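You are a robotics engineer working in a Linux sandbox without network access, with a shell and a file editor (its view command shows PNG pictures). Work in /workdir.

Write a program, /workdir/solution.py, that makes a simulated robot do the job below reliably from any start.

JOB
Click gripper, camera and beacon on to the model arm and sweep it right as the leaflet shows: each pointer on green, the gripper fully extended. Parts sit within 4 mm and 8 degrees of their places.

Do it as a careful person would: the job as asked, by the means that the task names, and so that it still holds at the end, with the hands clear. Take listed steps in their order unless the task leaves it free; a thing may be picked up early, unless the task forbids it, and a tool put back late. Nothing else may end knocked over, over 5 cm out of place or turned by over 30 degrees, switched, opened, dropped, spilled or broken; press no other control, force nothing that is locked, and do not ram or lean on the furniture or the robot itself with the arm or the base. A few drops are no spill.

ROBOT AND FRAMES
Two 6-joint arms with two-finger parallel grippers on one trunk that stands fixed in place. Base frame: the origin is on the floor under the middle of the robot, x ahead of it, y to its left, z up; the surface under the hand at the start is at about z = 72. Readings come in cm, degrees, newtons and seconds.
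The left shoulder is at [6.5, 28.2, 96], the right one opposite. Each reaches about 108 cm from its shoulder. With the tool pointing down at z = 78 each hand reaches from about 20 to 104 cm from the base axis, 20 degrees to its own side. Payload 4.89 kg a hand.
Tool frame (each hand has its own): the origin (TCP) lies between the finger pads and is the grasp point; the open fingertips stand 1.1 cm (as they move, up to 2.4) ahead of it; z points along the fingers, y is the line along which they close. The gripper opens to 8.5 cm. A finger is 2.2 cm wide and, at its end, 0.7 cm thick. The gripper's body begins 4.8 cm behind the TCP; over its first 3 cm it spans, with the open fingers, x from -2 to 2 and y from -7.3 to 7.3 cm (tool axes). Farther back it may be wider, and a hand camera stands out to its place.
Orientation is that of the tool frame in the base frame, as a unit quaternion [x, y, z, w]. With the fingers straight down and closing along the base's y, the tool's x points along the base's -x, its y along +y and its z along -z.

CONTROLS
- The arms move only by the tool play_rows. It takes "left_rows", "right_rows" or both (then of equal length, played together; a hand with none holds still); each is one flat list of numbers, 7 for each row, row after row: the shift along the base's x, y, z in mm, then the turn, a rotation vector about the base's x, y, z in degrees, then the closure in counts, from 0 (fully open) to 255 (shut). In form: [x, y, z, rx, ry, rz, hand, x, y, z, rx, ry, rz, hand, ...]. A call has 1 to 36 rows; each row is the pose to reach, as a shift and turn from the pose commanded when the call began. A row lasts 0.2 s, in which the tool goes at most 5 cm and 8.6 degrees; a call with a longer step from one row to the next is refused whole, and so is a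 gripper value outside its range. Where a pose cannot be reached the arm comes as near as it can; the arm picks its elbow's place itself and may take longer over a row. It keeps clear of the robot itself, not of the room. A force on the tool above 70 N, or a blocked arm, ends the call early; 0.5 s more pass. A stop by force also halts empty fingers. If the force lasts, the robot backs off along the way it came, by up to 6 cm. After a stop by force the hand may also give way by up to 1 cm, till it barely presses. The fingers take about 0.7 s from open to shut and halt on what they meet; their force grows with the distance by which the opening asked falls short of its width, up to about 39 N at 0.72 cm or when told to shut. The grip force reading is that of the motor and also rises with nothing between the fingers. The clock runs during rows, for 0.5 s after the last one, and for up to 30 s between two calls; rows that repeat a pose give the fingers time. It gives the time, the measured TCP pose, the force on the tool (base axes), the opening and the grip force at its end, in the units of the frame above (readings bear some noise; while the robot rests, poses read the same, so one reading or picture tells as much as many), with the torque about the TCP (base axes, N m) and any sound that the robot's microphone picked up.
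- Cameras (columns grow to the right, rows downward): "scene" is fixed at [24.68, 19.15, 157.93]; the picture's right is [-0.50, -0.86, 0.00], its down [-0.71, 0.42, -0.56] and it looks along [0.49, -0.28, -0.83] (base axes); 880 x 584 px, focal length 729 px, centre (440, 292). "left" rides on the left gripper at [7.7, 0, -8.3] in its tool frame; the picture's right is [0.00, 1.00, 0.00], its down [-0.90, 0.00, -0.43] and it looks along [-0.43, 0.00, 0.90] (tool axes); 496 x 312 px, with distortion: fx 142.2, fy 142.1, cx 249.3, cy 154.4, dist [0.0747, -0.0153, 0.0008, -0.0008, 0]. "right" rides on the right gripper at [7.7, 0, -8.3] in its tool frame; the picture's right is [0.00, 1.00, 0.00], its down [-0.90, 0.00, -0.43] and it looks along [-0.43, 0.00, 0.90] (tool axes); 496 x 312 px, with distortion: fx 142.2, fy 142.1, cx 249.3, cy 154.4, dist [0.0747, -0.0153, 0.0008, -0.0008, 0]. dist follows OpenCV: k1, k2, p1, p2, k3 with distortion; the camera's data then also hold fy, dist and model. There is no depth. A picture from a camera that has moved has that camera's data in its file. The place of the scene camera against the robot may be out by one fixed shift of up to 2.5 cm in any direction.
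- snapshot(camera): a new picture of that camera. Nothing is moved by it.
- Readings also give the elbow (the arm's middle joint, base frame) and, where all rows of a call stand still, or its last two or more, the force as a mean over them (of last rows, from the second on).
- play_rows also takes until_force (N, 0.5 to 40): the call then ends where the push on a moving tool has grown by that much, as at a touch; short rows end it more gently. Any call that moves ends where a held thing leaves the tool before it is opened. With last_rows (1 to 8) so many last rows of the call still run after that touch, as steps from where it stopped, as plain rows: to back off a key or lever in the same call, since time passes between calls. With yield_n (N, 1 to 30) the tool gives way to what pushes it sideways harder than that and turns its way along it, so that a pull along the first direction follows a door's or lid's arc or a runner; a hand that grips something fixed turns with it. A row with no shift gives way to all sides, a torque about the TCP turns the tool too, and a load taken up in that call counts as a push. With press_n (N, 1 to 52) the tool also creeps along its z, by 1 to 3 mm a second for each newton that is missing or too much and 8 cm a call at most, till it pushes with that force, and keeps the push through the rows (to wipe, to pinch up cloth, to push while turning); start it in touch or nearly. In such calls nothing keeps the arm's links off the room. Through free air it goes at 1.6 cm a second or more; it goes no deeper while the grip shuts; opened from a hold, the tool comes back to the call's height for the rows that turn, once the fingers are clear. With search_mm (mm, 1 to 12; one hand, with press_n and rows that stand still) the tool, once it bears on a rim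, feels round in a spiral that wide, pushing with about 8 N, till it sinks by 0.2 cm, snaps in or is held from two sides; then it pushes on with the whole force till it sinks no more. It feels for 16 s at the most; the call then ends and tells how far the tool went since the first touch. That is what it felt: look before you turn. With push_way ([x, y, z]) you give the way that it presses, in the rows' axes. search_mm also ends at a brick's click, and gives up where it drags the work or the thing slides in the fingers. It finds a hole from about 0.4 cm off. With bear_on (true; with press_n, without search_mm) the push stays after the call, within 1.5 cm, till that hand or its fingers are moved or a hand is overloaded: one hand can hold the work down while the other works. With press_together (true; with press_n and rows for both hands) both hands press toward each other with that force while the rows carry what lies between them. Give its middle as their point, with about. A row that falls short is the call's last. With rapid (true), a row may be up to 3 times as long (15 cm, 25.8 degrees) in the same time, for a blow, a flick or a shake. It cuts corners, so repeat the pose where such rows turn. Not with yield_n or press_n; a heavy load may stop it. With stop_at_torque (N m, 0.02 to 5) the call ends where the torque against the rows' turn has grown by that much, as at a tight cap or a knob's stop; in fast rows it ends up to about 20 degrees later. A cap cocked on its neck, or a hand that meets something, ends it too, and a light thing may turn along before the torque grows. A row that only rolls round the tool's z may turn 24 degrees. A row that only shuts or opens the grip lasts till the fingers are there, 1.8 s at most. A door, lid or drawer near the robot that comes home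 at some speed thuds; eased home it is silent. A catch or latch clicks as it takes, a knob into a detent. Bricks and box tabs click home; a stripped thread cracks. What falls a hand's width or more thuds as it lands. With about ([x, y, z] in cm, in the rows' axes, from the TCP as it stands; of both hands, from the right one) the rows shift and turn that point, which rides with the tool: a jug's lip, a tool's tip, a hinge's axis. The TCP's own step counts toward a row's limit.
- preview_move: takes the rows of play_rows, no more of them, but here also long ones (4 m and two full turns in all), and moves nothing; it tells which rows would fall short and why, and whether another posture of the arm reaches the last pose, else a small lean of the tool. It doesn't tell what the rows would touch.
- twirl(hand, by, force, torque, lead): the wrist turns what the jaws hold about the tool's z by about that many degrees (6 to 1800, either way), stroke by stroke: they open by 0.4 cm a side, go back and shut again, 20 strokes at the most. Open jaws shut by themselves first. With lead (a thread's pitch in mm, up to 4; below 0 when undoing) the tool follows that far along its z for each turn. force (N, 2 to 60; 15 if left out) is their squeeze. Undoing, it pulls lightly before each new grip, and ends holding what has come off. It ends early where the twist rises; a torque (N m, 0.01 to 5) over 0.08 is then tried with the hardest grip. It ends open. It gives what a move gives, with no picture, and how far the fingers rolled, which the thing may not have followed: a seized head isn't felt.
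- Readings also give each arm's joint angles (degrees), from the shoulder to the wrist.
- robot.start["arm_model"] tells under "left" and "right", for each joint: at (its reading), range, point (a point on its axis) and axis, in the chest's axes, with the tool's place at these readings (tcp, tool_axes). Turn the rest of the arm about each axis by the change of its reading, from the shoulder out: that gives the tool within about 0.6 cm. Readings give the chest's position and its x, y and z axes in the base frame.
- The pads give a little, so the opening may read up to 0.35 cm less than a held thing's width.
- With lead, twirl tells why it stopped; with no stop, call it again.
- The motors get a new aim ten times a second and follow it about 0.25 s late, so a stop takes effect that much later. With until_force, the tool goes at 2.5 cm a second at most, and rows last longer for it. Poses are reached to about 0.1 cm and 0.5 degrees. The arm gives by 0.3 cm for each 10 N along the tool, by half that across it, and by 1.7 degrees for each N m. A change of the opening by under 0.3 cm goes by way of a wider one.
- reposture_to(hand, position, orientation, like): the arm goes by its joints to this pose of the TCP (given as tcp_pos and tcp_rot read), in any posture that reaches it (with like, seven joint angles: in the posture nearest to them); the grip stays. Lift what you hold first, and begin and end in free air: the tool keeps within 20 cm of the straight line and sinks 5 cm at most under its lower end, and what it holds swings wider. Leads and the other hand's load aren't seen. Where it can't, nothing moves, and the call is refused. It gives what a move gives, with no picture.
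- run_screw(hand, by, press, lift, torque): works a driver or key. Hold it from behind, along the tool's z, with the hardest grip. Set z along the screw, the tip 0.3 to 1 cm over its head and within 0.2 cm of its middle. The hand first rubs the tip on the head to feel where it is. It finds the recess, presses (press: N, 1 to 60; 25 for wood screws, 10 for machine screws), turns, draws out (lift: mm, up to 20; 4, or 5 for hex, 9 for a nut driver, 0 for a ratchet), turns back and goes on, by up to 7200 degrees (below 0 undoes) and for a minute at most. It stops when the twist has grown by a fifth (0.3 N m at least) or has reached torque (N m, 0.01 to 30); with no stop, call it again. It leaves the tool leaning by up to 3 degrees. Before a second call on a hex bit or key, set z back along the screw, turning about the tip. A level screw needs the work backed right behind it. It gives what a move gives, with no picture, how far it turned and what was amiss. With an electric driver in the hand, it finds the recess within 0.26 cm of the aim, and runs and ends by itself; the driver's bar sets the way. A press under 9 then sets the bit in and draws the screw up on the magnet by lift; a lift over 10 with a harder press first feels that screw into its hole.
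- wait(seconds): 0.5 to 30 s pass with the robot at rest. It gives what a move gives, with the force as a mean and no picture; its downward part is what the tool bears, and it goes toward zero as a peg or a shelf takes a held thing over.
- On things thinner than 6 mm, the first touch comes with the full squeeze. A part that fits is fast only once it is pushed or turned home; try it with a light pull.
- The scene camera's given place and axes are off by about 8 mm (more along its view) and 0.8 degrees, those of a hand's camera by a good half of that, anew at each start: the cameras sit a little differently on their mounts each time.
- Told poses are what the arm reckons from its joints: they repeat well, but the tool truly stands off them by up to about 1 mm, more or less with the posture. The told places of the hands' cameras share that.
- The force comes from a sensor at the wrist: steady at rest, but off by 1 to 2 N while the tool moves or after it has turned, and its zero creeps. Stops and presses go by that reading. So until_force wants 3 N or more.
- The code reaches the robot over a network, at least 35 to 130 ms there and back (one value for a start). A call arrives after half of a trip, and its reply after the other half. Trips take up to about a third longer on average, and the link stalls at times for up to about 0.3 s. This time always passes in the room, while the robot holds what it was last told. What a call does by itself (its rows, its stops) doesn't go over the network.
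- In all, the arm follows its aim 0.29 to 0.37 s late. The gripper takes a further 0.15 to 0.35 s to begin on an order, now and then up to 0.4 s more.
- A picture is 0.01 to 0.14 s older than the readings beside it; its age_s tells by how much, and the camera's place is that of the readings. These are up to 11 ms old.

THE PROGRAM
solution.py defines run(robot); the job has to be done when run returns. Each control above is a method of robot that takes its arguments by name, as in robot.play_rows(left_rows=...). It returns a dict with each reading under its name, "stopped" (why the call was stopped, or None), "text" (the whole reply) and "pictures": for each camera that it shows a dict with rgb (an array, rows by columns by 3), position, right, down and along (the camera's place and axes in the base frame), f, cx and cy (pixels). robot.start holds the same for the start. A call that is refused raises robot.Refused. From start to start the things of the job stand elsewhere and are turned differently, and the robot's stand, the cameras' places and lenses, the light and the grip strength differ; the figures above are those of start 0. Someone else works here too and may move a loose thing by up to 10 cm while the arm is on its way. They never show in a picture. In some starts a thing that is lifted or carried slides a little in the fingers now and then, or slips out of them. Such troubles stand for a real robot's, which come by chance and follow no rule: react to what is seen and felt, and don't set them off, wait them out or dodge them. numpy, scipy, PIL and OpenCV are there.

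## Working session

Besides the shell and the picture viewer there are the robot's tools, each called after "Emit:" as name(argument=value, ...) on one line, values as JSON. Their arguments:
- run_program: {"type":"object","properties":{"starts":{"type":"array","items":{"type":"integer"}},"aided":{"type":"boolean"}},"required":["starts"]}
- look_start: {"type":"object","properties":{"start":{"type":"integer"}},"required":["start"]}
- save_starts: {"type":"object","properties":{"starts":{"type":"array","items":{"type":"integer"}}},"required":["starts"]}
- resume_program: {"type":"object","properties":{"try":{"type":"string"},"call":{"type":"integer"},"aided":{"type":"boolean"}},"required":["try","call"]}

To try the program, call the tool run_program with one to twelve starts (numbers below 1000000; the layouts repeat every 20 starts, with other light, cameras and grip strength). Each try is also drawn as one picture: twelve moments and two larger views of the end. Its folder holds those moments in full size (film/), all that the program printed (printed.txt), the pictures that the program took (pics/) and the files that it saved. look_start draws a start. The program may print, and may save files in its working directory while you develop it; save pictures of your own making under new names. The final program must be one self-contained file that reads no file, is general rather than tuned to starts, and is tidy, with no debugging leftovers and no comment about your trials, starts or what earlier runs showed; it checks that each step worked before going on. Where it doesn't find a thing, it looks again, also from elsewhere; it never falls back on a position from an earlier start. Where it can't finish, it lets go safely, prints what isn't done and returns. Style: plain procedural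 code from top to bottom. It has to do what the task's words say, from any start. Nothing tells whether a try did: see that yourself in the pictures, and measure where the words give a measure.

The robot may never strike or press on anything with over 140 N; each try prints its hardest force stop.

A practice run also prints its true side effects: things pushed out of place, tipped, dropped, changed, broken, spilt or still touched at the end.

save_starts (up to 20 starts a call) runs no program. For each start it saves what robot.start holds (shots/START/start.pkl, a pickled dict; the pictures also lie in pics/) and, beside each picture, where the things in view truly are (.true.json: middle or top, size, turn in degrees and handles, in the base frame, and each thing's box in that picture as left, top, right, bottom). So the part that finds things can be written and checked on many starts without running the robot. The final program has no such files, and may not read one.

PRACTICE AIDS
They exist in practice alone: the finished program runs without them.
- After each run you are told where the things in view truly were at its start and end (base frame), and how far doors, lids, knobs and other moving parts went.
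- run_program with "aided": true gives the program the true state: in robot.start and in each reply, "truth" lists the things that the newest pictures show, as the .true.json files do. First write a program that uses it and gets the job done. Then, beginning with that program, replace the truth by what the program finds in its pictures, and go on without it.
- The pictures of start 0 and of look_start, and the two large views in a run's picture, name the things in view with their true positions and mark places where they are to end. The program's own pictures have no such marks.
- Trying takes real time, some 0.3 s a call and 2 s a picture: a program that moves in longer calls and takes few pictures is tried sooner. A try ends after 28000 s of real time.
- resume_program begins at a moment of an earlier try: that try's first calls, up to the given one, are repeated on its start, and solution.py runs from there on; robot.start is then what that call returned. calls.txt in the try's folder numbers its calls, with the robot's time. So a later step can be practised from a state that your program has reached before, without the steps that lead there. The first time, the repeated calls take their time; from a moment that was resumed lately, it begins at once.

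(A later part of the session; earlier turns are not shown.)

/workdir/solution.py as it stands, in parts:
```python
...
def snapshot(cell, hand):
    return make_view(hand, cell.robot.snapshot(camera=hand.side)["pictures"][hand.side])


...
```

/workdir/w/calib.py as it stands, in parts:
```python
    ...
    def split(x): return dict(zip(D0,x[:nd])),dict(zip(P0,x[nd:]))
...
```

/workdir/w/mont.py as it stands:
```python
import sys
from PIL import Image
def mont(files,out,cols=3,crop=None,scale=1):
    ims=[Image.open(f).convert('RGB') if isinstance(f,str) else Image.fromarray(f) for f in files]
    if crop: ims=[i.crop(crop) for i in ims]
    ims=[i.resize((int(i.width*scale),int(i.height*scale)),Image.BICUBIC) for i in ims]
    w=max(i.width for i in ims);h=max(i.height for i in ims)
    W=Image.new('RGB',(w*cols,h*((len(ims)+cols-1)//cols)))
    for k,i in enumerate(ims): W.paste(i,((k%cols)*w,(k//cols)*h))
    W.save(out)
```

```bash
cd /workdir/runs; for d in 01[89]_* 02[0-7]_*; do if [ -f $d/printed.txt ]; then echo -n "$d: "; grep -E "pick camera|push|pop" $d/printed.txt | sed -E 's/\[[0-9]+\] //; s/pick camera True/PC/' | cut -c1-100 | tr '\n' '|'; echo; fi; done | cut -c1-330
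```

```text
018_start11: push (True, 0.0) right [-0.03 -0.08  0.  ] Fz [0.7, 5.2, 0.1, 6.2] F [-1.5  0.3  6.2]|PC right w 2.17 2.21 tilt4|push (True, 0.0) right [ 0.02 -0.01 -0.05] Fz [-0.3, 0.9, 5.0] F [ 0.9 -0.7  5. ]|push (True, 0.0) left [-0.04 -0.02  0.05] Fz [0.8, 0.3, 1.6, 5.1] F [-1.9  1.4  5.1]|
018_start12: push (True, 0.0) left [0.03 0.   0.13] Fz [-0.2, 0.2, 4.0] F [0.  0.8 4. ]|PC left w 2.17 2.21 tilt4|push (True, 0.0) left [ 0.04  0.04 -0.1 ] Fz [0.6, 2.1, -1.3] F [ 2.4  1.5 -1.3]|push (True, 0.0) left [-0.1   0.01  0.26] Fz [3.7, -0.1, 1.3, 5.8] F [-5.7  3.   5.8]|
018_start15: push (True, 0.0) right [0.01 0.01 0.02] Fz [-0.3, -0.4, 3.7] F [-0.6  0.   3.7]|PC right w 2.17 2.2 tilt0|push (True, 0.0) right [ 0.04  0.   -0.08] Fz [-0.5, 0.2, 4.2] F [ 0.1 -0.1  4.2]|push (True, 0.0) right [-0.09  0.08  0.2 ] Fz [-0.5, 0.9, 7.4] F [-4.9  0.3  7.4]|
018_start17: push (True, 0.0) left [-0.    0.02 -0.08] Fz [0.2, -0.0, -0.1, 1.7] F [0.3 0.8 1.7]|PC left w 2.17 2.21 tilt12|pick camera False left w 2.17 0.0 tilt35|
018_start19: push (True, 0.0) right [-0.01  0.11 -0.01] Fz [0.4, 0.1, 1.3, 5.0] F [-0.2  2.9  5. ]|PC right w 2.17 2.21 tilt12|push (True, 0.0) right [-0.06  0.01  0.03] Fz [0.1, 2.3, 5.0, 5.3] F [0.9 0.6 5.3]|push (True, 0.0) left [-0.02  0.02  0.06] Fz [0.4, 1.0, 0.1, 2.3] F [-0.9  1.   2.3]|
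018_start2: push (True, 0.0) left [-0.04  0.05 -0.06] Fz [-0.4, -0.8, 1.7, 4.1] F [0.2 0.5 4.1]|PC left w 2.17 2.19 tilt12|PC left w 2.17 2.19 tilt35|PC left w 2.17 2.19 tilt12|PC left w 2.17 2.19 tilt12|push (True, 0.0) left [-0.05  0.08  0.01] Fz [-0.6, -0.6, 1.2, 3.3, -0.6] F [ 1.1  1.  -0.6]|push (True, 0.0) left [ 0.02 -0.0
018_start3: push (True, 0.0) right [-0.03 -0.    0.02] Fz [0.6, 5.3, -0.4, 5.3] F [-3.2 -0.6  5.3]|PC right w 2.17 2.21 tilt12|push (True, 0.0) right [-0.06  0.05  0.05] Fz [1.4, 0.1] F [-3.8 -0.3  0.1]|push (True, 0.0) left [-0.06  0.06  0.21] Fz [0.5, -0.4, 0.0, 5.4] F [-3.   2.5  5.4]|
018_start7: push (True, 0.0) left [ 0.02  0.01 -0.03] Fz [1.8, 0.3, 3.1, 5.9] F [-0.8  1.7  5.9]|PC left w 2.17 2.2 tilt4|push (True, 0.0) left [-0.03  0.01 -0.03] Fz [0.0, 2.0, 5.2] F [-0.3  1.   5.2]|push (False, np.float64(0.9240161954866579)) left [-0.07 -0.    0.39] Fz [5.2, 5.8, 8.0, 1.1] F [-1.|push (False, np.float64(0.9
019_start10: push (True, 0.0) left [-0.    0.04 -0.08] Fz [-0.6, -0.1, -0.2, 3.8] F [ 0.  -0.7  3.8]|PC left w 2.17 2.2 tilt12|push (True, 0.0) left [-0.04  0.01  0.08] Fz [0.1, -0.0, 3.8] F [ 1.6 -0.1  3.8]|push (True, 0.0) left [-0.   -0.    0.03] Fz [0.6, 0.6, 0.4, 1.8] F [-2.4  0.5  1.8]|
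019_start13: push (True, 0.0) left [ 0.03  0.02 -0.05] Fz [-0.0, -0.0, 1.7] F [ 0.  -0.5  1.7]|PC left w 2.17 2.21 tilt8|push (True, 0.0) left [0.02 0.02 0.06] Fz [-0.2, 1.3, 4.0] F [-0.9  0.7  4. ]|push (True, 0.0) left [-0.07 -0.    0.11] Fz [0.2, -0.1, 0.4, 6.3] F [-4.2 -0.1  6.3]|
019_start14: push (True, 0.0) left [ 0.02 -0.   -0.09] Fz [0.2, -0.0, -0.3, 3.9] F [-1.2  0.7  3.9]|PC left w 2.17 2.21 tilt0|PC left w 2.17 2.21 tilt0|PC left w 2.17 2.21 tilt47|PC left w 2.17 2.21 tilt4|push (True, 0.0) left [ 0.03  0.07 -0.01] Fz [0.2, -0.2, 3.8] F [0.2 0.4 3.8]|push (True, 0.0) left [-0.04  0.02  0.19] Fz [0
019_start16: push (True, 0.0) left [-0.04 -0.01 -0.02] Fz [0.5, -0.1, 1.6, 4.6] F [-0.2  0.2  4.6]|PC left w 2.17 2.21 tilt12|push (True, 0.0) left [0.07 0.03 0.13] Fz [1.5, 1.5, 3.9] F [0.4 1.4 3.9]|push (True, 0.0) left [-0.03  0.01  0.24] Fz [2.9, 0.2, 2.6, 6.9] F [-2.9  4.   6.9]|
019_start18: push (True, 0.0) left [ 0.   -0.02 -0.04] Fz [-0.4, 0.3, 3.7] F [-1.   0.1  3.7]|PC left w 2.17 2.2 tilt12|push (True, 0.0) left [-0.03  0.   -0.02] Fz [0.1, 1.4, 6.2] F [0.3 1.2 6.2]|push (True, 0.0) left [-0.06  0.01  0.14] Fz [2.7, -0.1, 2.2, 7.5] F [-4.5  3.7  7.5]|
019_start5: push (True, 0.0) left [-0.01  0.08 -0.05] Fz [-0.0, -0.0, 2.5, 4.6] F [1.3 1.5 4.6]|PC left w 2.17 2.21 tilt16|push (True, 0.0) left [-0.07  0.01  0.04] Fz [0.1, 1.5, 5.5] F [ 1.2 -0.1  5.5]|push (True, 0.0) left [-0.03  0.02  0.04] Fz [0.1, -0.1, 0.8] F [0.2 0.6 0.8]|
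019_start8: push (True, 0.0) left [ 0.02  0.06 -0.13] Fz [-0.3, -0.8, 1.5, 5.5] F [2.4 0.9 5.5]|PC left w 2.17 2.2 tilt4|push (True, 0.0) left [-0.03  0.    0.01] Fz [-0.4, 1.8, 4.1] F [0.3 0.4 4.1]|push (True, 0.0) left [-0.03  0.04  0.19] Fz [0.5, 0.3, 0.4, 4.6] F [-0.2  1.6  4.6]|
019_start9: push (True, 0.0) left [-0.01  0.01 -0.05] Fz [0.1, 0.1, 1.8, 5.2] F [ 0.3 -0.1  5.2]|PC left w 2.17 2.21 tilt12|push (True, 0.0) left [0.   0.01 0.12] Fz [0.4, 1.4, 2.8] F [-1.   0.2  2.8]|push (True, 0.0) left [-0.06 -0.02  0.07] Fz [-0.2, -0.1, -0.2, 2.2, 3.9] F [-0.9 -0.2  3.9]|
020_start104: 
020_start137: 
021_start1: push (True, 0.0) left [ 0.05  0.02 -0.02] Fz [-0.7, -0.6, 1.0, 5.2] F [-0.4  0.3  5.2]|PC left w 2.17 2.2 tilt4|push (True, 0.0) left [0.04 0.05 0.01] Fz [0.4, 1.5, 4.9] F [-0.4  0.2  4.9]|push (True, 0.0) left [-0.03  0.    0.08] Fz [-0.9, -0.7, -0.2, 2.9] F [-2.2  0.2  2.9]|
021_start12: push (True, 0.0) left [ 0.04  0.01 -0.08] Fz [-0.1, -0.3, -0.8, 4.1] F [0.9 1.7 4.1]|PC left w 2.17 2.21 tilt4|PC left w 2.17 2.21 tilt47|PC left w 2.17 2.21 tilt4|push (True, 0.0) left [ 0.04 -0.01  0.  ] Fz [0.6, -0.0, 3.5] F [ 0.8 -0.1  3.5]|push (True, 0.0) left [-0.03  0.03  0.24] Fz [-1.0, -0.7, -0.1, 5.3] F [
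021_start15: 
021_start3: push (True, 0.0) right [-0.05 -0.03  0.15] Fz [2.3, 4.1, 0.5, 1.4] F [-0.9 -0.5  1.4]|PC right w 2.17 2.21 tilt12|pick camera False right w 1.95 3.56 tilt35|PC right w 1.95 2.0 tilt35|PC right w 2.17 2.21 tilt12|push (True, 0.0) right [-0.09  0.02  0.  ] Fz [0.8, 3.6, 5.5, 6.8, 8.3, 6.8, 4.8, 4.7] F [0.4 0.2 4.|push 
021_start6: 
021_start7: push (True, 0.0) right [-0.02 -0.06  0.03] Fz [0.9, 0.6, 2.8] F [ 0.2 -0.4  2.8]|   None pop|PC right w 2.17 2.2 tilt0|PC right w 2.17 2.2 tilt0|PC right w 2.17 2.2 tilt4|push (True, 0.0) right [-0.04  0.06 -0.08] Fz [-0.1, 1.0, 5.0] F [0.5 0.6 5. ]|push (True, 0.0) left [-0.02  0.08  0.06] Fz [0.4, 0.8, 2.0, 6.6] F 
022_start20: push 0.0 left [ 0.01  0.01 -0.08] Fz [-0.1, -0.3, 0.2, 3.8] F [-0.2  0.8  3.8]|PC right w 2.17 2.21 tilt8|push 0.0 right [-0.03 -0.06  0.01] Fz [0.5, 0.4, 1.9, 4.2] F [-0.6  0.2  4.2]|   None pop|pick camera False right w 2.17 3.81 tilt8|   None pop|PC right w 2.17 2.21 tilt0|push -0.5798905499800376 right [ 0.11  0
022_start22: push 0.0 left [-0.08  0.04  0.01] Fz [0.9, 0.1, 2.7, 4.5] F [0.7 2.2 4.5]|PC left w 2.17 2.21 tilt12|push 0.0 left [-0.   -0.05  0.04] Fz [-0.6, -0.0, 2.7] F [ 0.1 -0.3  2.7]|push 0.0 left [-0.05 -0.02  0.2 ] Fz [-0.4, -0.4, 0.6, 4.7] F [-2.6  1.1  4.7]|
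022_start23: push 0.0 left [ 0.04 -0.02 -0.08] Fz [0.1, 0.3, 2.6, 5.0] F [-0.7  0.5  5. ]|PC left w 2.17 2.18 tilt12|PC left w 2.17 2.18 tilt12|push 0.0 left [-0.02 -0.05  0.04] Fz [-0.4, 1.4, 3.5] F [-0.9  0.9  3.5]|push 0.0 left [ 0.   -0.01  0.18] Fz [-0.2, -0.1, 1.5, 4.5] F [-1.2  0.2  4.5]|
022_start24: push 0.0 left [-0.01  0.03 -0.12] Fz [0.2, -0.0, 0.7, 4.1] F [0.9 0.7 4.1]|PC left w 2.17 2.25 tilt12|push 0.0 left [-0.02 -0.04 -0.01] Fz [0.9, 3.2, 4.2, 5.0] F [ 0.  -0.7  5. ]|push 0.0 left [-0.02  0.02  0.11] Fz [-0.4, -0.4, 3.9] F [-0.2  1.2  3.9]|
022_start26: push 0.0 left [ 0.01 -0.02 -0.02] Fz [0.3, 0.3, 1.1, 4.4] F [-0.1  0.1  4.4]|PC left w 2.17 2.21 tilt12|push 0.0 left [-0.03 -0.02  0.06] Fz [0.1, -1.9] F [-1.  -0.8 -1.9]|   None pop|PC left w 2.17 2.21 tilt16|push 0.0 left [-0.02 -0.04 -0.06] Fz [0.0, 0.0, 1.7] F [ 0.3 -0.1  1.7]|push 0.0 left [-0.11 -0.03  0.23] 
022_start34: push 0.0 left [-0.01  0.03 -0.05] Fz [-0.0, -0.2, 3.3, 4.1] F [0.7 0.2 4.1]|PC left w 2.17 2.19 tilt0|push 0.0 left [-0.03  0.03  0.01] Fz [0.1, 2.6, 0.9, 4.7] F [ 0.4 -0.3  4.7]|push 0.0 left [-0.08  0.04  0.12] Fz [0.6, 0.3, 0.8, 5.0] F [-3.6  0.9  5. ]|
022_start37: push 0.0 left [-0.07 -0.04  0.03] Fz [0.3, -0.4, 2.2, 4.8] F [-0.5 -0.2  4.8]|PC left w 2.17 2.2 tilt12|push 0.0 left [0.01 0.02 0.06] Fz [0.1, 2.1, 4.3] F [-0.3  0.2  4.3]|push 0.0 left [-0.1   0.01  0.11] Fz [0.1, 0.1, 0.6, 4.7] F [-3.4  1.9  4.7]|
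022_start39: push 0.0 right [-0.    0.05 -0.2 ] Fz [-0.1, -0.3, 0.7, 4.3] F [-0.1  0.5  4.3]|PC right w 2.17 2.21 tilt8|push 0.0 right [-0.05  0.01 -0.11] Fz [0.6, 0.6, 5.2] F [-0.8  0.   5.2]|push 0.0 left [-0.02 -0.03  0.07] Fz [0.2, -0.9, 0.0, 4.3] F [-1.3  0.6  4.3]|
023_start20: PC right w 2.17 2.21 tilt8|
023_start21: PC left w 2.17 2.21 tilt4|push 0.0 left [-0.14  0.05  0.28] Fz [4.9, 5.3, -0.1, 1.9, 6.7] F [-1.7  0.6  6.7]|
023_start25: PC left w 2.17 2.2 tilt12|    pop|
023_start26: PC left w 2.17 2.21 tilt12|
023_start27: PC left w 2.17 2.2 tilt4|push 0.0 left [-0.11  0.03  0.2 ] Fz [2.5, 5.7, -0.1, 2.1, 5.2] F [-4.6  1.   5.2]|
023_start28: PC left w 2.17 2.2 tilt4|
023_start29: PC left w 2.17 2.21 tilt12|
023_start30:     pop|PC left w 2.17 2.2 tilt12|
024_start31: PC right w 2.17 2.2 tilt4|pick camera False right w 2.17 3.84 tilt4|pick camera False right w 2.17 3.84 tilt4|pick camera False right w 2.17 3.84 tilt4|PC right w 2.17 2.2 tilt4|push 0.0 right [ 0.09  0.07 -0.12] Fz [0.6, 3.6, 4.5, 5.4, 5.9] F [0.6 1.2 5.9]|
024_start32: PC left w 2.17 2.24 tilt4|PC left w 1.95 2.0 tilt35|pick camera False left w 2.17 3.81 tilt4|PC left w 2.17 2.2 tilt4|
024_start33: push 1.1535740711098916 left [-0.06  0.02  1.15] Fz [2.9, 3.3, 5.0, 6.3] F [0.5 0.7 6.3]|push 1.1607288553982589 left [-0.05  0.02  1.16] Fz [1.5, 2.7, 4.4, 5.9] F [0.  0.4 5.9]|push 1.1333697190928413 left [0.01 0.06 1.13] Fz [1.8, 3.4, 5.3, 6.4] F [-0.5  0.9  6.4]|push 1.1037621173809427 left [-0.04  0.03  1.1 ] F
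024_start35: push 0.0 right [ 0.    0.03 -0.12] Fz [0.1, 1.5, -0.4, 2.5, 4.2] F [-0.4 -0.8  4.2]|PC right w 2.17 2.21 tilt0|PC right w 1.95 1.99 tilt60|PC right w 2.17 2.21 tilt0|
024_start36: push 0.0 left [ 0.02  0.08 -0.09] Fz [-0.6, 2.0, 5.0, -0.3, 2.5] F [0.3 1.3 2.5]|PC left w 2.17 2.24 tilt12|PC right w 2.17 2.2 tilt35|PC left w 2.17 2.2 tilt12|
024_start38: 
025_start40: PC left w 2.17 2.2 tilt12|pick camera False right w 2.17 3.84 tilt8|pick camera False right w 2.17 3.8 tilt8|pick camera False right w 2.17 3.84 tilt12|PC right w 2.17 2.2 tilt8|
025_start41: PC left w 2.17 2.21 tilt4|PC left w 1.95 1.99 tilt25|PC left w 2.17 2.21 tilt4|push 0.0 left [ 0.04  0.07 -0.03] Fz [0.2, 2.7, -0.8, 0.9, 5.0] F [-0.3  1.   5. ]|
025_start45: PC left w 2.17 2.2 tilt12|PC left w 2.17 2.2 tilt8|push -0.5023593094821536 left [ 0.09  0.24 -0.48] Fz [0.6, 2.8, 3.3, 4.0, 2.9] F [1.2 1.3 3.1]|push -0.5946502151299375 left [ 0.11  0.22 -0.57] Fz [3.1, 3.5, 3.3] F [0.9 0.4 3.4]|push -0.5672754842347539 left [ 0.07  0.17 -0.55] Fz [2.8, 3.5, 6.8] F [-0.5  0.   6.8
025_start47: PC left w 2.17 2.2 tilt4|PC left w 1.95 2.0 tilt25|PC left w 2.17 2.2 tilt4|
025_start51: push 0.0 right [ 0.01  0.09 -0.05] Fz [0.4, 2.8, -0.1, 2.1, 4.7] F [1.4 3.3 4.6]|PC right w 2.17 2.21 tilt4|PC left w 2.17 2.21 tilt47|PC right w 2.17 2.21 tilt4|push 0.0 right [ 0.11  0.13 -0.14] Fz [-0.3, 1.9, 3.0, 1.2, 4.5] F [0.  1.  4.5]|
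025_start58: PC left w 2.17 2.2 tilt8|PC left w 2.17 2.2 tilt0|
026_start42: PC left w 2.17 2.2 tilt12|
026_start43: PC left w 2.17 2.21 tilt12|
026_start44: PC left w 2.17 2.18 tilt12|push 0.0 left [-0.03  0.04  0.11] Fz [0.6, 5.6, 0.3, 2.9, 5.2] F [-3.8  2.   5.2]|
026_start46: PC left w 2.17 2.2 tilt12|
026_start48: pick camera False left w 2.17 3.76 tilt4|PC left w 2.17 2.24 tilt4|
026_start49: PC left w 2.17 2.21 tilt12|
026_start52: PC left w 2.17 2.2 tilt4|
026_start53: PC left w 2.17 2.19 tilt8|push 0.0 left [-0.11  0.05  0.22] Fz [1.8, 1.4, -0.3, 0.0, 5.1] F [-3.7  1.2  5.1]|
026_start55: PC left w 2.17 2.2 tilt4|
026_start57: PC left w 2.17 2.21 tilt12|
027_start44: PC right w 2.17 2.18 tilt8|
027_start50: PC left w 2.17 2.2 tilt12|
027_start54: PC left w 2.17 2.19 tilt0|
027_start56: PC left w 2.17 2.18 tilt12|
027_start59: PC right w 2.17 2.21 tilt8|
027_start61: push 0.0 left [ 0.03  0.03 -0.17] Fz [0.3, 5.4, -0.1, 3.1, 4.4] F [-0.8  0.8  4.4]|PC left w 2.17 2.19 tilt4|
```

```bash
cd /workdir/w; python -c "
from mont import mont
d='../runs/028_start205/pics/%03d_left.png'
mont([d%k for k in (268,277,287,296,314,319)],'/tmp/f1.png',cols=3,crop=(190,110,310,280),scale=4.5)
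"
```

```text
(no output)
```

View /tmp/f1.png

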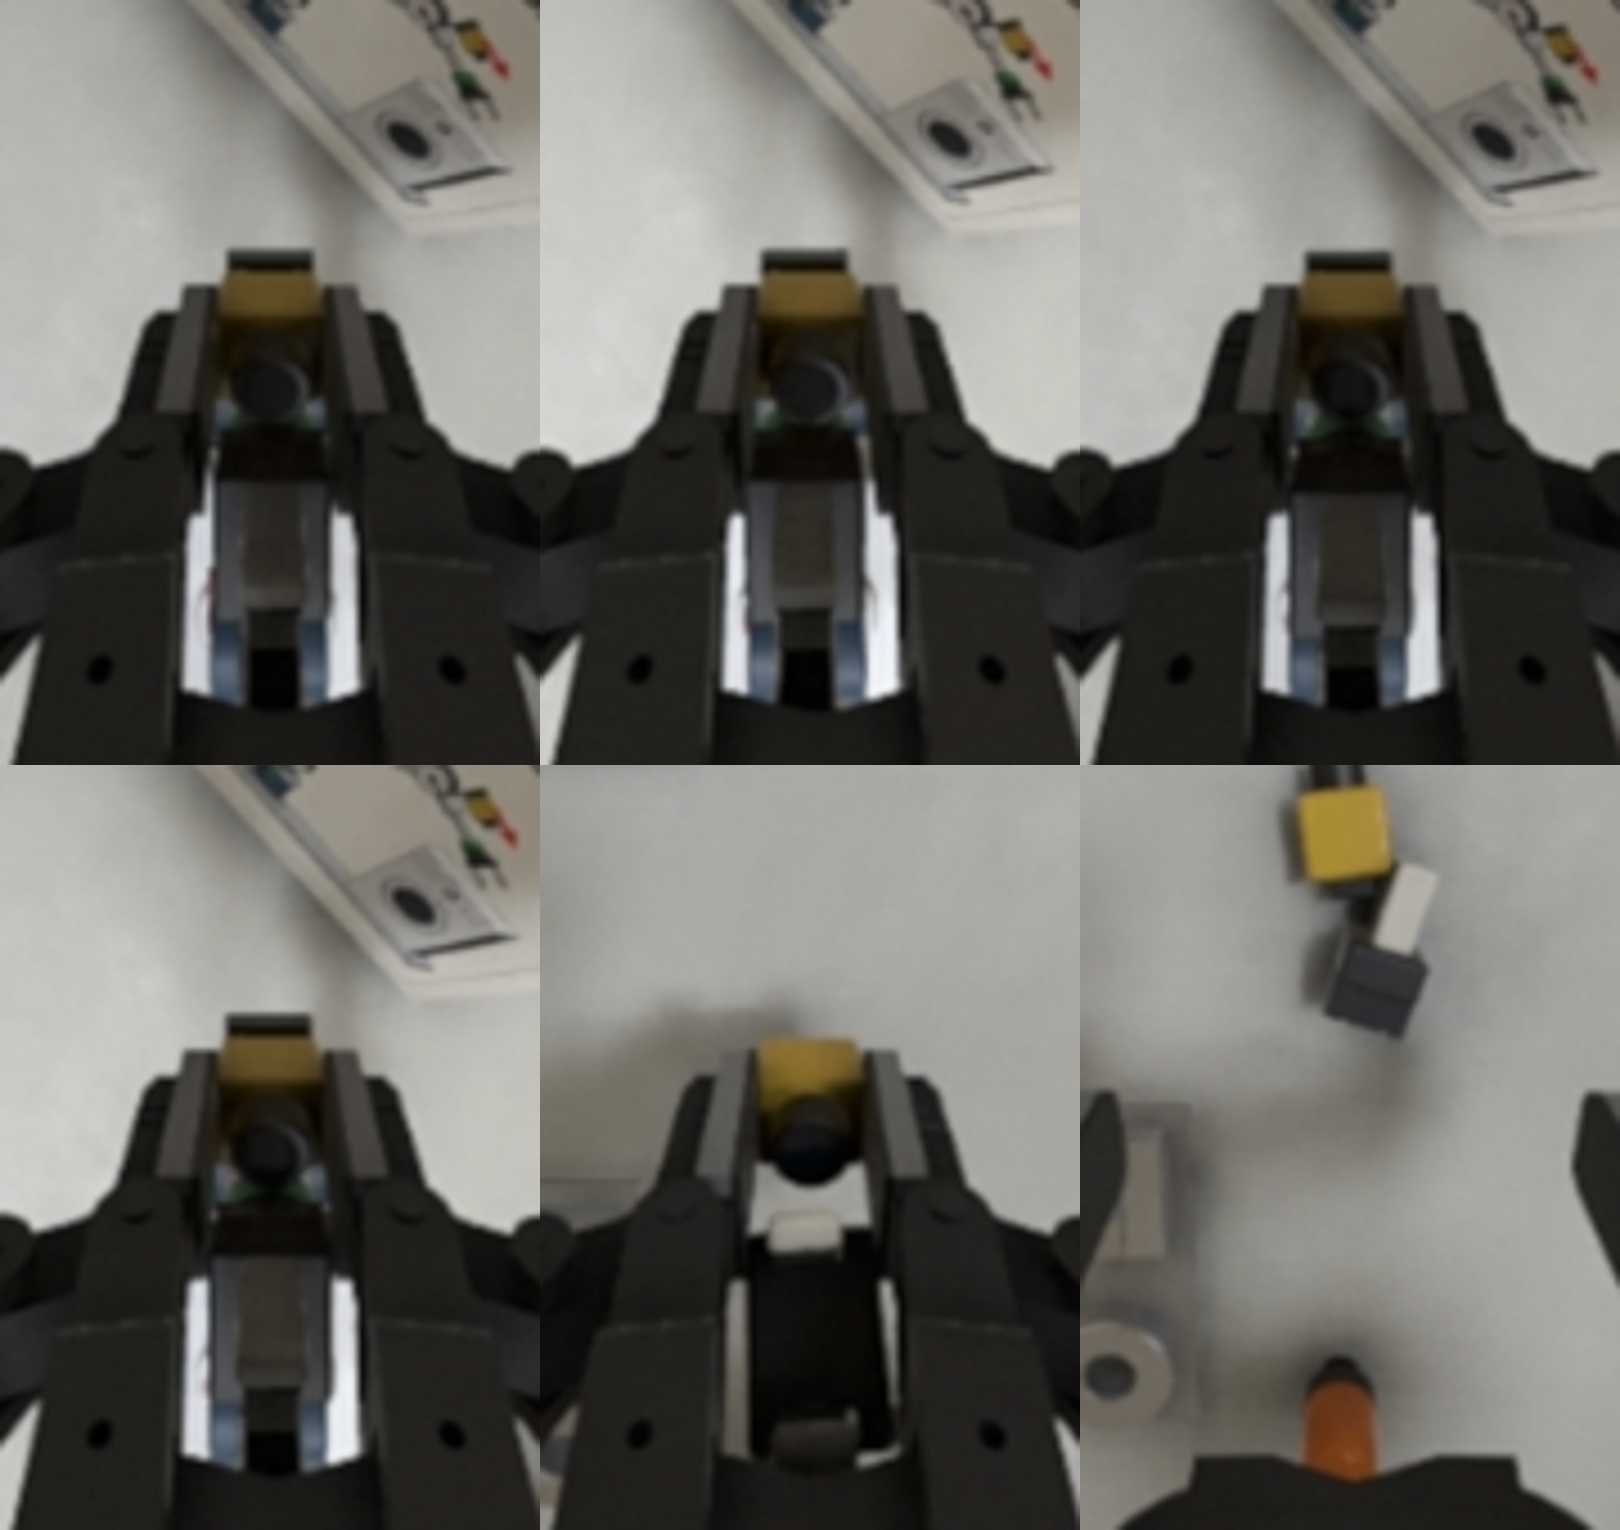

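```bash
cd /workdir/w; cp ../solution.py final_028.py; cp -r src src_028; cat $(ls src/*.py) > ../solution.py; cat >> ../solution.py <<'E'


def run(robot):
    np.set_printoptions(precision=2, suppress=True, linewidth=200)
    r = robot.snapshot(camera="left")
    def show(r):
        T = {t['name']: t for t in r.get('truth') or []}
        print(r['left_tcp_pos'], r['left_tcp_rot'], 'F', r['left_ft_force'], 'M', r['left_moment'], r['left_opening'], r.get('heard'), [(n, T[n].get('centre'), T[n].get('yaw'), T[n].get('tilt'), T[n].get('now')) for n in ('model camera', 'model gripper', 'wrist', 'turret') if n in T])
    r = robot.play_rows(left_rows=[0]*6+[255]); show(r)
    for k in range(12):
        r = robot.play_rows(left_rows=[0, 0, -1.2, 0, 0, 0, 255]*1+[0, 0, -1.2, 0, 0, 0, 255]*2); show(r)
        if k in (3, 7, 11): robot.snapshot(camera="left"); robot.snapshot(camera="scene")
E
```

```text
(no output)
```

Emit:
resume_program(try="028_start205", call=209, aided=true)

```text
start 205: the program ran to its end; ended at 500 s after 20 calls; force stops 0; side effects: ra gripper is still touched; ra camera is still touched; picture: runs/029_start205/film.png
truly, at the start (base frame, cm): beacon middle [66.3, 26.3, 73.9], turned 91.0 degrees; model gripper middle [61.1, -4.0, 74.2], turned 44.0 degrees; model camera middle [75.2, 7.9, 73.9], turned -95.0 degrees; turret middle [77.5, -3.7, 81.0], turned to -45.0 degrees (shut -45.0, open 0.0); parts block middle [73.5, 22.3, 72.6], turned -90.0 degrees; slide middle [90.2, 9.0, 86.9], slid to -0.0 (shut 0.0, open 3.0); upper arm middle [82.8, 1.6, 82.5], turned to -90.0 degrees (shut -90.0, open 45.0); wrist middle [90.8, 9.6, 84.7], turned to 90.0 degrees (shut -30.0, open 90.0); forearm middle [89.0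, 7.8, 82.5], turned to -0.0 degrees (shut 0.0, open 110.0); arm leaflet middle [105.1, 26.2, 85.3], turned -91.0 degrees
truly, at the end (base frame, cm): beacon middle [66.3, 26.3, 73.9], turned 91.0 degrees; model gripper middle [90.4, 9.3, 89.5], turned -45.0 degrees; model camera middle [92.3, 11.3, 86.3], turned 135.0 degrees; slide middle [90.3, 9.2, 86.9], slid to -0.0 (shut 0.0, open 3.0); wrist middle [90.8, 9.7, 84.7], turned to 87.5 degrees (shut -30.0, open 90.0); forearm middle [89.0, 7.9, 82.5], turned to -0.0 degrees (shut 0.0, open 110.0); upper arm middle [82.8, 1.6, 82.5], turned to -90.0 degrees (shut -90.0, open 45.0); arm leaflet middle [105.1, 26.2, 85.3], turned -91.0 degrees; turret middle [77.5, -3.7, 81.0], turned to -44.8 degrees (shut -45.0, open 0.0); parts block middle [73.5, 22.3, 72.6], turned -90.0 degrees
truly, parts that move: turret turns from -45 (shut) to 0 (open) degrees: -45 at the start, -45 to -44.7 on the way, -44.8 at the end; slide slides from 0 (shut) to 30 (open) mm: -0 at the start, -0 to -0 on the way, -0 at the end; upper arm turns from -90 (shut) to 45 (open) degrees: -90 at the start, -90 to -90 on the way, -90 at the end; wrist turns from -30 (shut) to 90 (open) degrees: 90 at the start, 87.5 to 90 on the way, 87.5 at the end; forearm turns from 0 (shut) to 110 (open) degrees: -0 at the start, -0 to 0.1 on the way, -0 at the end
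8)]
[92.22, 11.21, 88.9] [0.919, 0.381, 0.095, -0.039] F [-0.9, -4.8, -0.6] M [0.71, -0.35, 0.16] 2.21 None [('model camera', [92.3, 11.3, 86.5], 135.0, 4, None), ('model gripper', [90.4, 9.3, 89.5], -45.0, 2, None), ('wrist', [90.8, 9.7, 84.7], None, None, 87.6), ('turret', [77.5, -3.7, 81.0], None, None, -44.8)]
[92.21, 11.25, 88.85] [0.919, 0.381, 0.096, -0.038] F [-0.5, -4.4, -0.1] M [0.69, -0.32, 0.16] 2.21 None [('model camera', [92.3, 11.3, 86.4], 135.0, 4, None), ('model gripper', [90.4, 9.3, 89.5], -45.0, 2, None), ('wrist', [90.8, 9.7, 84.7], None, None, 87.7), ('turret', [77.5, -3.7, 81.0], None, None, -44.8)]
[92.21, 11.25, 88.83] [0.919, 0.381, 0.096, -0.038] F [-0.7, -4.4, 2.4] M [0.67, -0.31, 0.16] 2.21 None [('model camera', [92.3, 11.3, 86.4], 135.0, 4, None), ('model gripper', [90.4, 9.3, 89.5], -45.0, 2, None), ('wrist', [90.8, 9.7, 84.7], None, None, 87.7), ('turret', [77.5, -3.7, 81.0], None, None, -44.7)]
[92.21, 11.25, 88.82] [0.919, 0.381, 0.096, -0.038] F [-0.6, -4.5, 4.2] M [0.68, -0.29, 0.17] 2.21 None [('model camera', [92.3, 11.3, 86.4], 135.0, 4, None), ('model gripper', [90.4, 9.3, 89.5], -45.0, 2, None), ('wrist', [90.8, 9.7, 84.7], None, None, 87.7), ('turret', [77.5, -3.7, 81.0], None, None, -44.7)]
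[92.21, 11.26, 88.82] [0.919, 0.381, 0.096, -0.037] F [-0.8, -4.3, 5.4] M [0.65, -0.29, 0.16] 2.21 None [('model camera', [92.3, 11.3, 86.4], 135.0, 4, None), ('model gripper', [90.4, 9.3, 89.5], -45.0, 2, None), ('wrist', [90.8, 9.7, 84.7], None, None, 87.7), ('turret', [77.5, -3.7, 81.0], None, None, -44.7)]
[92.21, 11.26, 88.81] [0.919, 0.381, 0.096, -0.037] F [-0.9, -4.4, 6.5] M [0.66, -0.28, 0.16] 2.21 None [('model camera', [92.3, 11.3, 86.4], 135.0, 4, None), ('model gripper', [90.4, 9.3, 89.5], -45.0, 2, None), ('wrist', [90.8, 9.7, 84.7], None, None, 87.6), ('turret', [77.5, -3.7, 81.0], None, None, -44.7)]
[92.22, 11.26, 88.8] [0.919, 0.381, 0.095, -0.037] F [-1.1, -4.1, 8.0] M [0.61, -0.27, 0.16] 2.21 None [('model camera', [92.3, 11.3, 86.4], 135.0, 4, None), ('model gripper', [90.4, 9.3, 89.5], -45.0, 2, None), ('wrist', [90.8, 9.7, 84.7], None, None, 87.6), ('turret', [77.5, -3.7, 81.0], None, None, -44.8)]
[92.24, 11.23, 88.79] [0.919, 0.381, 0.096, -0.036] F [-0.8, -3.9, 9.8] M [0.59, -0.24, 0.17] 2.21 None [('model camera', [92.3, 11.3, 86.3], 135.0, 4, None), ('model gripper', [90.4, 9.3, 89.5], -45.0, 2, None), ('wrist', [90.8, 9.7, 84.7], None, None, 87.5), ('turret', [77.5, -3.7, 81.0], None, None, -44.8)]
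```

```bash
cd /workdir/w; cp final_028.py ../solution.py; cmp ../solution.py ../runs/028_start205/solution.py && echo restored; cut -c1-330 ../runs/029_start205/printed.txt; ls ../runs/029_start205/pics | tail -30 | tr '\n' ' '
```

```text
restored
[92.24, 11.29, 89.42] [0.919, 0.38, 0.097, -0.04] F [-1.4, -5.3, -3.7] M [0.91, -0.43, 0.14] 2.21 None [('model camera', [92.3, 11.4, 87.0], 135.0, 4, None), ('model gripper', [90.2, 9.1, 89.5], -45.0, 0, None), ('wrist', [90.7, 9.6, 84.7], None, None, 90.0), ('turret', [77.5, -3.7, 81.0], None, None, -44.8)]
[92.19, 11.22, 89.31] [0.919, 0.38, 0.097, -0.04] F [-1.6, -4.9, -3.1] M [0.85, -0.45, 0.13] 2.21 None [('model camera', [92.3, 11.3, 86.9], 135.0, 4, None), ('model gripper', [90.2, 9.1, 89.5], -45.0, 0, None), ('wrist', [90.7, 9.6, 84.7], None, None, 90.0), ('turret', [77.5, -3.7, 81.0], None, None, -44.8)]
[92.17, 11.24, 89.26] [0.919, 0.381, 0.097, -0.039] F [-2.5, -7.6, -1.7] M [0.83, -0.37, 0.15] 2.21 None [('model camera', [92.2, 11.3, 86.8], 135.0, 4, None), ('model gripper', [90.2, 9.1, 89.5], -45.0, 0, None), ('wrist', [90.7, 9.6, 84.7], None, None, 89.9), ('turret', [77.5, -3.7, 81.0], None, None, -44.7)]
[92.27, 11.23, 89.2] [0.919, 0.381, 0.096, -0.038] F [-2.6, -7.2, -0.3] M [0.77, -0.39, 0.14] 2.21 None [('model camera', [92.3, 11.3, 86.7], 135.0, 4, None), ('model gripper', [90.3, 9.2, 89.5], -45.0, 1, None), ('wrist', [90.8, 9.6, 84.7], None, None, 88.9), ('turret', [77.5, -3.7, 81.0], None, None, -44.8)]
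[92.23, 11.2, 88.94] [0.919, 0.381, 0.095, -0.039] F [-1.9, -6.2, -1.1] M [0.76, -0.36, 0.14] 2.21 None [('model camera', [92.3, 11.3, 86.5], 135.0, 4, None), ('model gripper', [90.4, 9.3, 89.5], -45.0, 2, None), ('wrist', [90.8, 9.7, 84.7], None, None, 87.6), ('turret', [77.5, -3.7, 81.0], None, None, -44.8)]
[92.22, 11.21, 88.9] [0.919, 0.381, 0.095, -0.039] F [-0.9, -4.8, -0.6] M [0.71, -0.35, 0.16] 2.21 None [('model camera', [92.3, 11.3, 86.5], 135.0, 4, None), ('model gripper', [90.4, 9.3, 89.5], -45.0, 2, None), ('wrist', [90.8, 9.7, 84.7], None, None, 87.6), ('turret', [77.5, -3.7, 81.0], None, None, -44.8)]
[92.21, 11.25, 88.85] [0.919, 0.381, 0.096, -0.038] F [-0.5, -4.4, -0.1] M [0.69, -0.32, 0.16] 2.21 None [('model camera', [92.3, 11.3, 86.4], 135.0, 4, None), ('model gripper', [90.4, 9.3, 89.5], -45.0, 2, None), ('wrist', [90.8, 9.7, 84.7], None, None, 87.7), ('turret', [77.5, -3.7, 81.0], None, None, -44.8)]
[92.21, 11.25, 88.83] [0.919, 0.381, 0.096, -0.038] F [-0.7, -4.4, 2.4] M [0.67, -0.31, 0.16] 2.21 None [('model camera', [92.3, 11.3, 86.4], 135.0, 4, None), ('model gripper', [90.4, 9.3, 89.5], -45.0, 2, None), ('wrist', [90.8, 9.7, 84.7], None, None, 87.7), ('turret', [77.5, -3.7, 81.0], None, None, -44.7)]
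[92.21, 11.25, 88.82] [0.919, 0.381, 0.096, -0.038] F [-0.6, -4.5, 4.2] M [0.68, -0.29, 0.17] 2.21 None [('model camera', [92.3, 11.3, 86.4], 135.0, 4, None), ('model gripper', [90.4, 9.3, 89.5], -45.0, 2, None), ('wrist', [90.8, 9.7, 84.7], None, None, 87.7), ('turret', [77.5, -3.7, 81.0], None, None, -44.7)]
[92.21, 11.26, 88.82] [0.919, 0.381, 0.096, -0.037] F [-0.8, -4.3, 5.4] M [0.65, -0.29, 0.16] 2.21 None [('model camera', [92.3, 11.3, 86.4], 135.0, 4, None), ('model gripper', [90.4, 9.3, 89.5], -45.0, 2, None), ('wrist', [90.8, 9.7, 84.7], None, None, 87.7), ('turret', [77.5, -3.7, 81.0], None, None, -44.7)]
[92.21, 11.26, 88.81] [0.919, 0.381, 0.096, -0.037] F [-0.9, -4.4, 6.5] M [0.66, -0.28, 0.16] 2.21 None [('model camera', [92.3, 11.3, 86.4], 135.0, 4, None), ('model gripper', [90.4, 9.3, 89.5], -45.0, 2, None), ('wrist', [90.8, 9.7, 84.7], None, None, 87.6), ('turret', [77.5, -3.7, 81.0], None, None, -44.7)]
[92.22, 11.26, 88.8] [0.919, 0.381, 0.095, -0.037] F [-1.1, -4.1, 8.0] M [0.61, -0.27, 0.16] 2.21 None [('model camera', [92.3, 11.3, 86.4], 135.0, 4, None), ('model gripper', [90.4, 9.3, 89.5], -45.0, 2, None), ('wrist', [90.8, 9.7, 84.7], None, None, 87.6), ('turret', [77.5, -3.7, 81.0], None, None, -44.8)]
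[92.24, 11.23, 88.79] [0.919, 0.381, 0.096, -0.036] F [-0.8, -3.9, 9.8] M [0.59, -0.24, 0.17] 2.21 None [('model camera', [92.3, 11.3, 86.3], 135.0, 4, None), ('model gripper', [90.4, 9.3, 89.5], -45.0, 2, None), ('wrist', [90.8, 9.7, 84.7], None, None, 87.5), ('turret', [77.5, -3.7, 81.0], None, None, -44.8)]
250_left.json 250_left.png 251_left.json 251_left.png 257_left.json 257_left.png 258_scene.json 258_scene.png 263_left.json 263_left.png 264_scene.json 264_scene.png 269_left.json 269_left.png 270_scene.json 270_scene.png 
```

```bash
cd /workdir/runs; for d in 01[89]_* 02[0-7]_*; do if [ -f $d/printed.txt ]; then grep -E "pick |  hold" $d/printed.txt | awk -v d=$d '/pick /{p=$3} /  hold/{print d,p,$0}'; fi; done > /tmp/holds.txt; wc -l /tmp/holds.txt; python - <<'E'
import re,numpy as np
for l in open('/tmp/holds.txt'):
    m=re.match(r'(\S+) (\w+) \[(\d+)\]\s+hold \[(.*?)\] (\S+) (.*)',l)
    d=np.array(m[4].split(),float); sw=float(m[5]); e=re.match(r'd\[(.*?)\] dyaw(\S+) tilt(\d+)/(\d+)',m[6])
    big=np.linalg.norm(d)>.15 or abs(sw)>2
    if e:
        err=np.array(e[1].split(),float); big|=np.linalg.norm(err)>.25 or abs(int(e[3])-int(e[4]))>2
    if big: print(l.rstrip()[:150])
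E
```

```text
17 /tmp/holds.txt
019_start10 gripper [48]   hold [0.16 0.   0.45] 2.0 d[-0.01 -0.01 -0.08] dyaw-0 tilt2/2
019_start10 beacon [108]   hold [-0.01  0.    0.27] -0.9 d[-0.05 -0.04 -0.06] dyaw8 tilt1/1
019_start14 gripper [49]   hold [-0.07  0.    0.5 ] 0.5 d[ 0.01  0.01 -0.1 ] dyaw0 tilt1/0
021_start3 gripper [148]   hold [-0.11  0.   -0.12] 0.1 d[-0.07  0.02  0.03] dyaw-1 tilt0/0
021_start3 camera [255]   hold [-0.11  0.   -0.13] -0.0 d[-0.05  0.03  0.13] dyaw0 tilt0/1
021_start7 gripper [125]   hold [0.04 0.   0.32] 0.1 d[-0.08  0.02  0.18] dyaw-33 tilt89/89
021_start7 beacon [463]   hold [0.04 0.   0.26] 0.1 d[ 0.   -0.02  0.05] dyaw-73 tilt90/89
021_start7 gripper [506]   hold [ 0.17  0.   -0.02] -0.1 d[-0.03 -0.3   0.15] dyaw0 tilt104/109
022_start20 camera [219]   hold [0.04 0.   0.18] -0.2 [86.81  0.58 89.75]
022_start37 beacon [108]   hold [ 0.16  0.   -0.06] -0.3 [57.98 -3.97 75.69]
024_start33 gripper [120]   hold [ 0.14  0.   -0.01] -0.2 d[-0.11 -0.06  0.41] dyaw-0 tilt2/1
025_start45 beacon [451]   hold [-0.14  0.   -0.02] -2.2 d[-0.03  0.   -0.01] dyaw3 tilt2/2
026_start49 gripper [46]   hold [0.07 0.   0.34] 0.4 [85.2  -1.03 90.16]
026_start49 camera [76]   hold [-0.09  0.    0.3 ] -0.8 [87.33  1.11 87.22]
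```

```bash
cd /workdir/w; cat $(ls src/*.py) > ../solution.py; cat >> ../solution.py <<'E'


def run(robot):
    np.set_printoptions(precision=2, suppress=True, linewidth=200)
    def show(r):
        T = {t['name']: t for t in r.get('truth') or []}
        c = T.get('model camera', {})
        print(r['left_tcp_pos'], Rotation.from_quat(r['left_tcp_rot']).as_matrix()[:, 2], 'F', r['left_ft_force'], r['left_opening'], r.get('heard'), c.get('centre'), c.get('yaw'), c.get('tilt'), c.get('foot_top_z'))
    show(robot.start)
    show(robot.play_rows(left_rows=[0, 0, 0, 0, 0, 0, 255]*4))
    show(robot.play_rows(left_rows=[v for k in (1, 2, 3, 4, 5, 6, 7, 7) for v in (0, 0, 5*k, 0, 0, 0, 255)]))
    robot.snapshot(camera="left")
    for _ in range(3):
        show(robot.play_rows(left_rows=[v for k in (1, 2, 3, 4, 5, 6, 7, 7) for v in (0, 0, 10*k, 0, 0, 0, 255)]))
E
```

```text
(no output)
```

Emit:
resume_program(try="028_start205", call=201, aided=true)

```text
start 205: the program ran to its end; ended at 473 s after 6 calls; force stops 0; side effects: ra camera is still touched; picture: runs/030_start205/film.png
truly, at the start (base frame, cm): beacon middle [66.3, 26.3, 73.9], turned 91.0 degrees; model gripper middle [61.1, -4.0, 74.2], turned 44.0 degrees; model camera middle [75.2, 7.9, 73.9], turned -95.0 degrees; turret middle [77.5, -3.7, 81.0], turned to -45.0 degrees (shut -45.0, open 0.0); parts block middle [73.5, 22.3, 72.6], turned -90.0 degrees; slide middle [90.2, 9.0, 86.9], slid to -0.0 (shut 0.0, open 3.0); upper arm middle [82.8, 1.6, 82.5], turned to -90.0 degrees (shut -90.0, open 45.0); wrist middle [90.8, 9.6, 84.7], turned to 90.0 degrees (shut -30.0, open 90.0); forearm middle [89.0, 7.8, 82.5], turned to -0.0 degrees (shut 0.0, open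 110.0); arm leaflet middle [105.1, 26.2, 85.3], turned -91.0 degrees
truly, at the end (base frame, cm): beacon middle [66.3, 26.3, 73.9], turned 91.0 degrees; model gripper middle [90.2, 9.1, 89.5], turned -45.0 degrees; model camera middle [66.0, 12.1, 98.4], turned 0.0 degrees; upper arm middle [82.8, 1.6, 82.5], turned to -90.0 degrees (shut -90.0, open 45.0); turret middle [77.5, -3.7, 81.0], turned to -44.8 degrees (shut -45.0, open 0.0); slide middle [90.2, 9.1, 86.9], slid to -0.0 (shut 0.0, open 3.0); wrist middle [90.7, 9.6, 84.7], turned to 90.0 degrees (shut -30.0, open 90.0); forearm middle [89.0, 7.9, 82.5], turned to 0.0 degrees (shut 0.0, open 110.0); parts block middle [73.5, 22.3, 72.6], turned -90.0 degrees
truly, parts that move: turret turns from -45 (shut) to 0 (open) degrees: -45 at the start, -45 to -44.8 on the way, -44.8 at the end; slide slides from 0 (shut) to 30 (open) mm: -0 at the start, -0 to -0 on the way, -0 at the end; upper arm turns from -90 (shut) to 45 (open) degrees: -90 at the start, -90 to -90 on the way, -90 at the end; wrist turns from -30 (shut) to 90 (open) degrees: 90 at the start, 90 to 90 on the way, 90 at the end; forearm turns from 0 (shut) to 110 (open) degrees: -0 at the start, -0 to 0.1 on the way, 0 at the end
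[65.98, 12.1, 75.87] [-0.   -0.21 -0.98] F [-0.5, 0.2, 0.2] 3.83 None [66.0, 12.1, 73.9] 0.0 0 [72.0, 75.8]
[65.97, 12.01, 75.87] [-0.   -0.21 -0.98] F [-0.3, 0.2, 0.0] 2.21 None [66.0, 12.1, 73.9] 0.0 0 [72.0, 75.8]
[65.96, 12.02, 79.37] [-0.   -0.21 -0.98] F [-0.1, 0.3, 0.4] 2.21 None [66.0, 12.1, 77.4] 0.0 0 [75.5, 79.3]
[65.97, 12.01, 86.34] [-0.   -0.21 -0.98] F [0.1, 0.5, -0.5] 2.21 None [66.0, 12.1, 84.4] 0.0 0 [82.5, 86.3]
[65.97, 12.03, 93.34] [-0.   -0.21 -0.98] F [0.0, -0.1, 0.0] 2.21 None [66.0, 12.1, 91.4] 0.0 0 [89.5, 93.3]
[65.95, 12.04, 100.36] [-0.   -0.21 -0.98] F [-0.1, 0.6, -0.6] 2.21 None [66.0, 12.1, 98.4] 0.0 0 [96.5, 100.3]
```

```bash
cd /workdir/w; cp final_028.py ../solution.py; cat ../runs/030_start205/printed.txt
```

```text
[65.98, 12.1, 75.87] [-0.   -0.21 -0.98] F [-0.5, 0.2, 0.2] 3.83 None [66.0, 12.1, 73.9] 0.0 0 [72.0, 75.8]
[65.97, 12.01, 75.87] [-0.   -0.21 -0.98] F [-0.3, 0.2, 0.0] 2.21 None [66.0, 12.1, 73.9] 0.0 0 [72.0, 75.8]
[65.96, 12.02, 79.37] [-0.   -0.21 -0.98] F [-0.1, 0.3, 0.4] 2.21 None [66.0, 12.1, 77.4] 0.0 0 [75.5, 79.3]
[65.97, 12.01, 86.34] [-0.   -0.21 -0.98] F [0.1, 0.5, -0.5] 2.21 None [66.0, 12.1, 84.4] 0.0 0 [82.5, 86.3]
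[65.97, 12.03, 93.34] [-0.   -0.21 -0.98] F [0.0, -0.1, 0.0] 2.21 None [66.0, 12.1, 91.4] 0.0 0 [89.5, 93.3]
[65.95, 12.04, 100.36] [-0.   -0.21 -0.98] F [-0.1, 0.6, -0.6] 2.21 None [66.0, 12.1, 98.4] 0.0 0 [96.5, 100.3]
```

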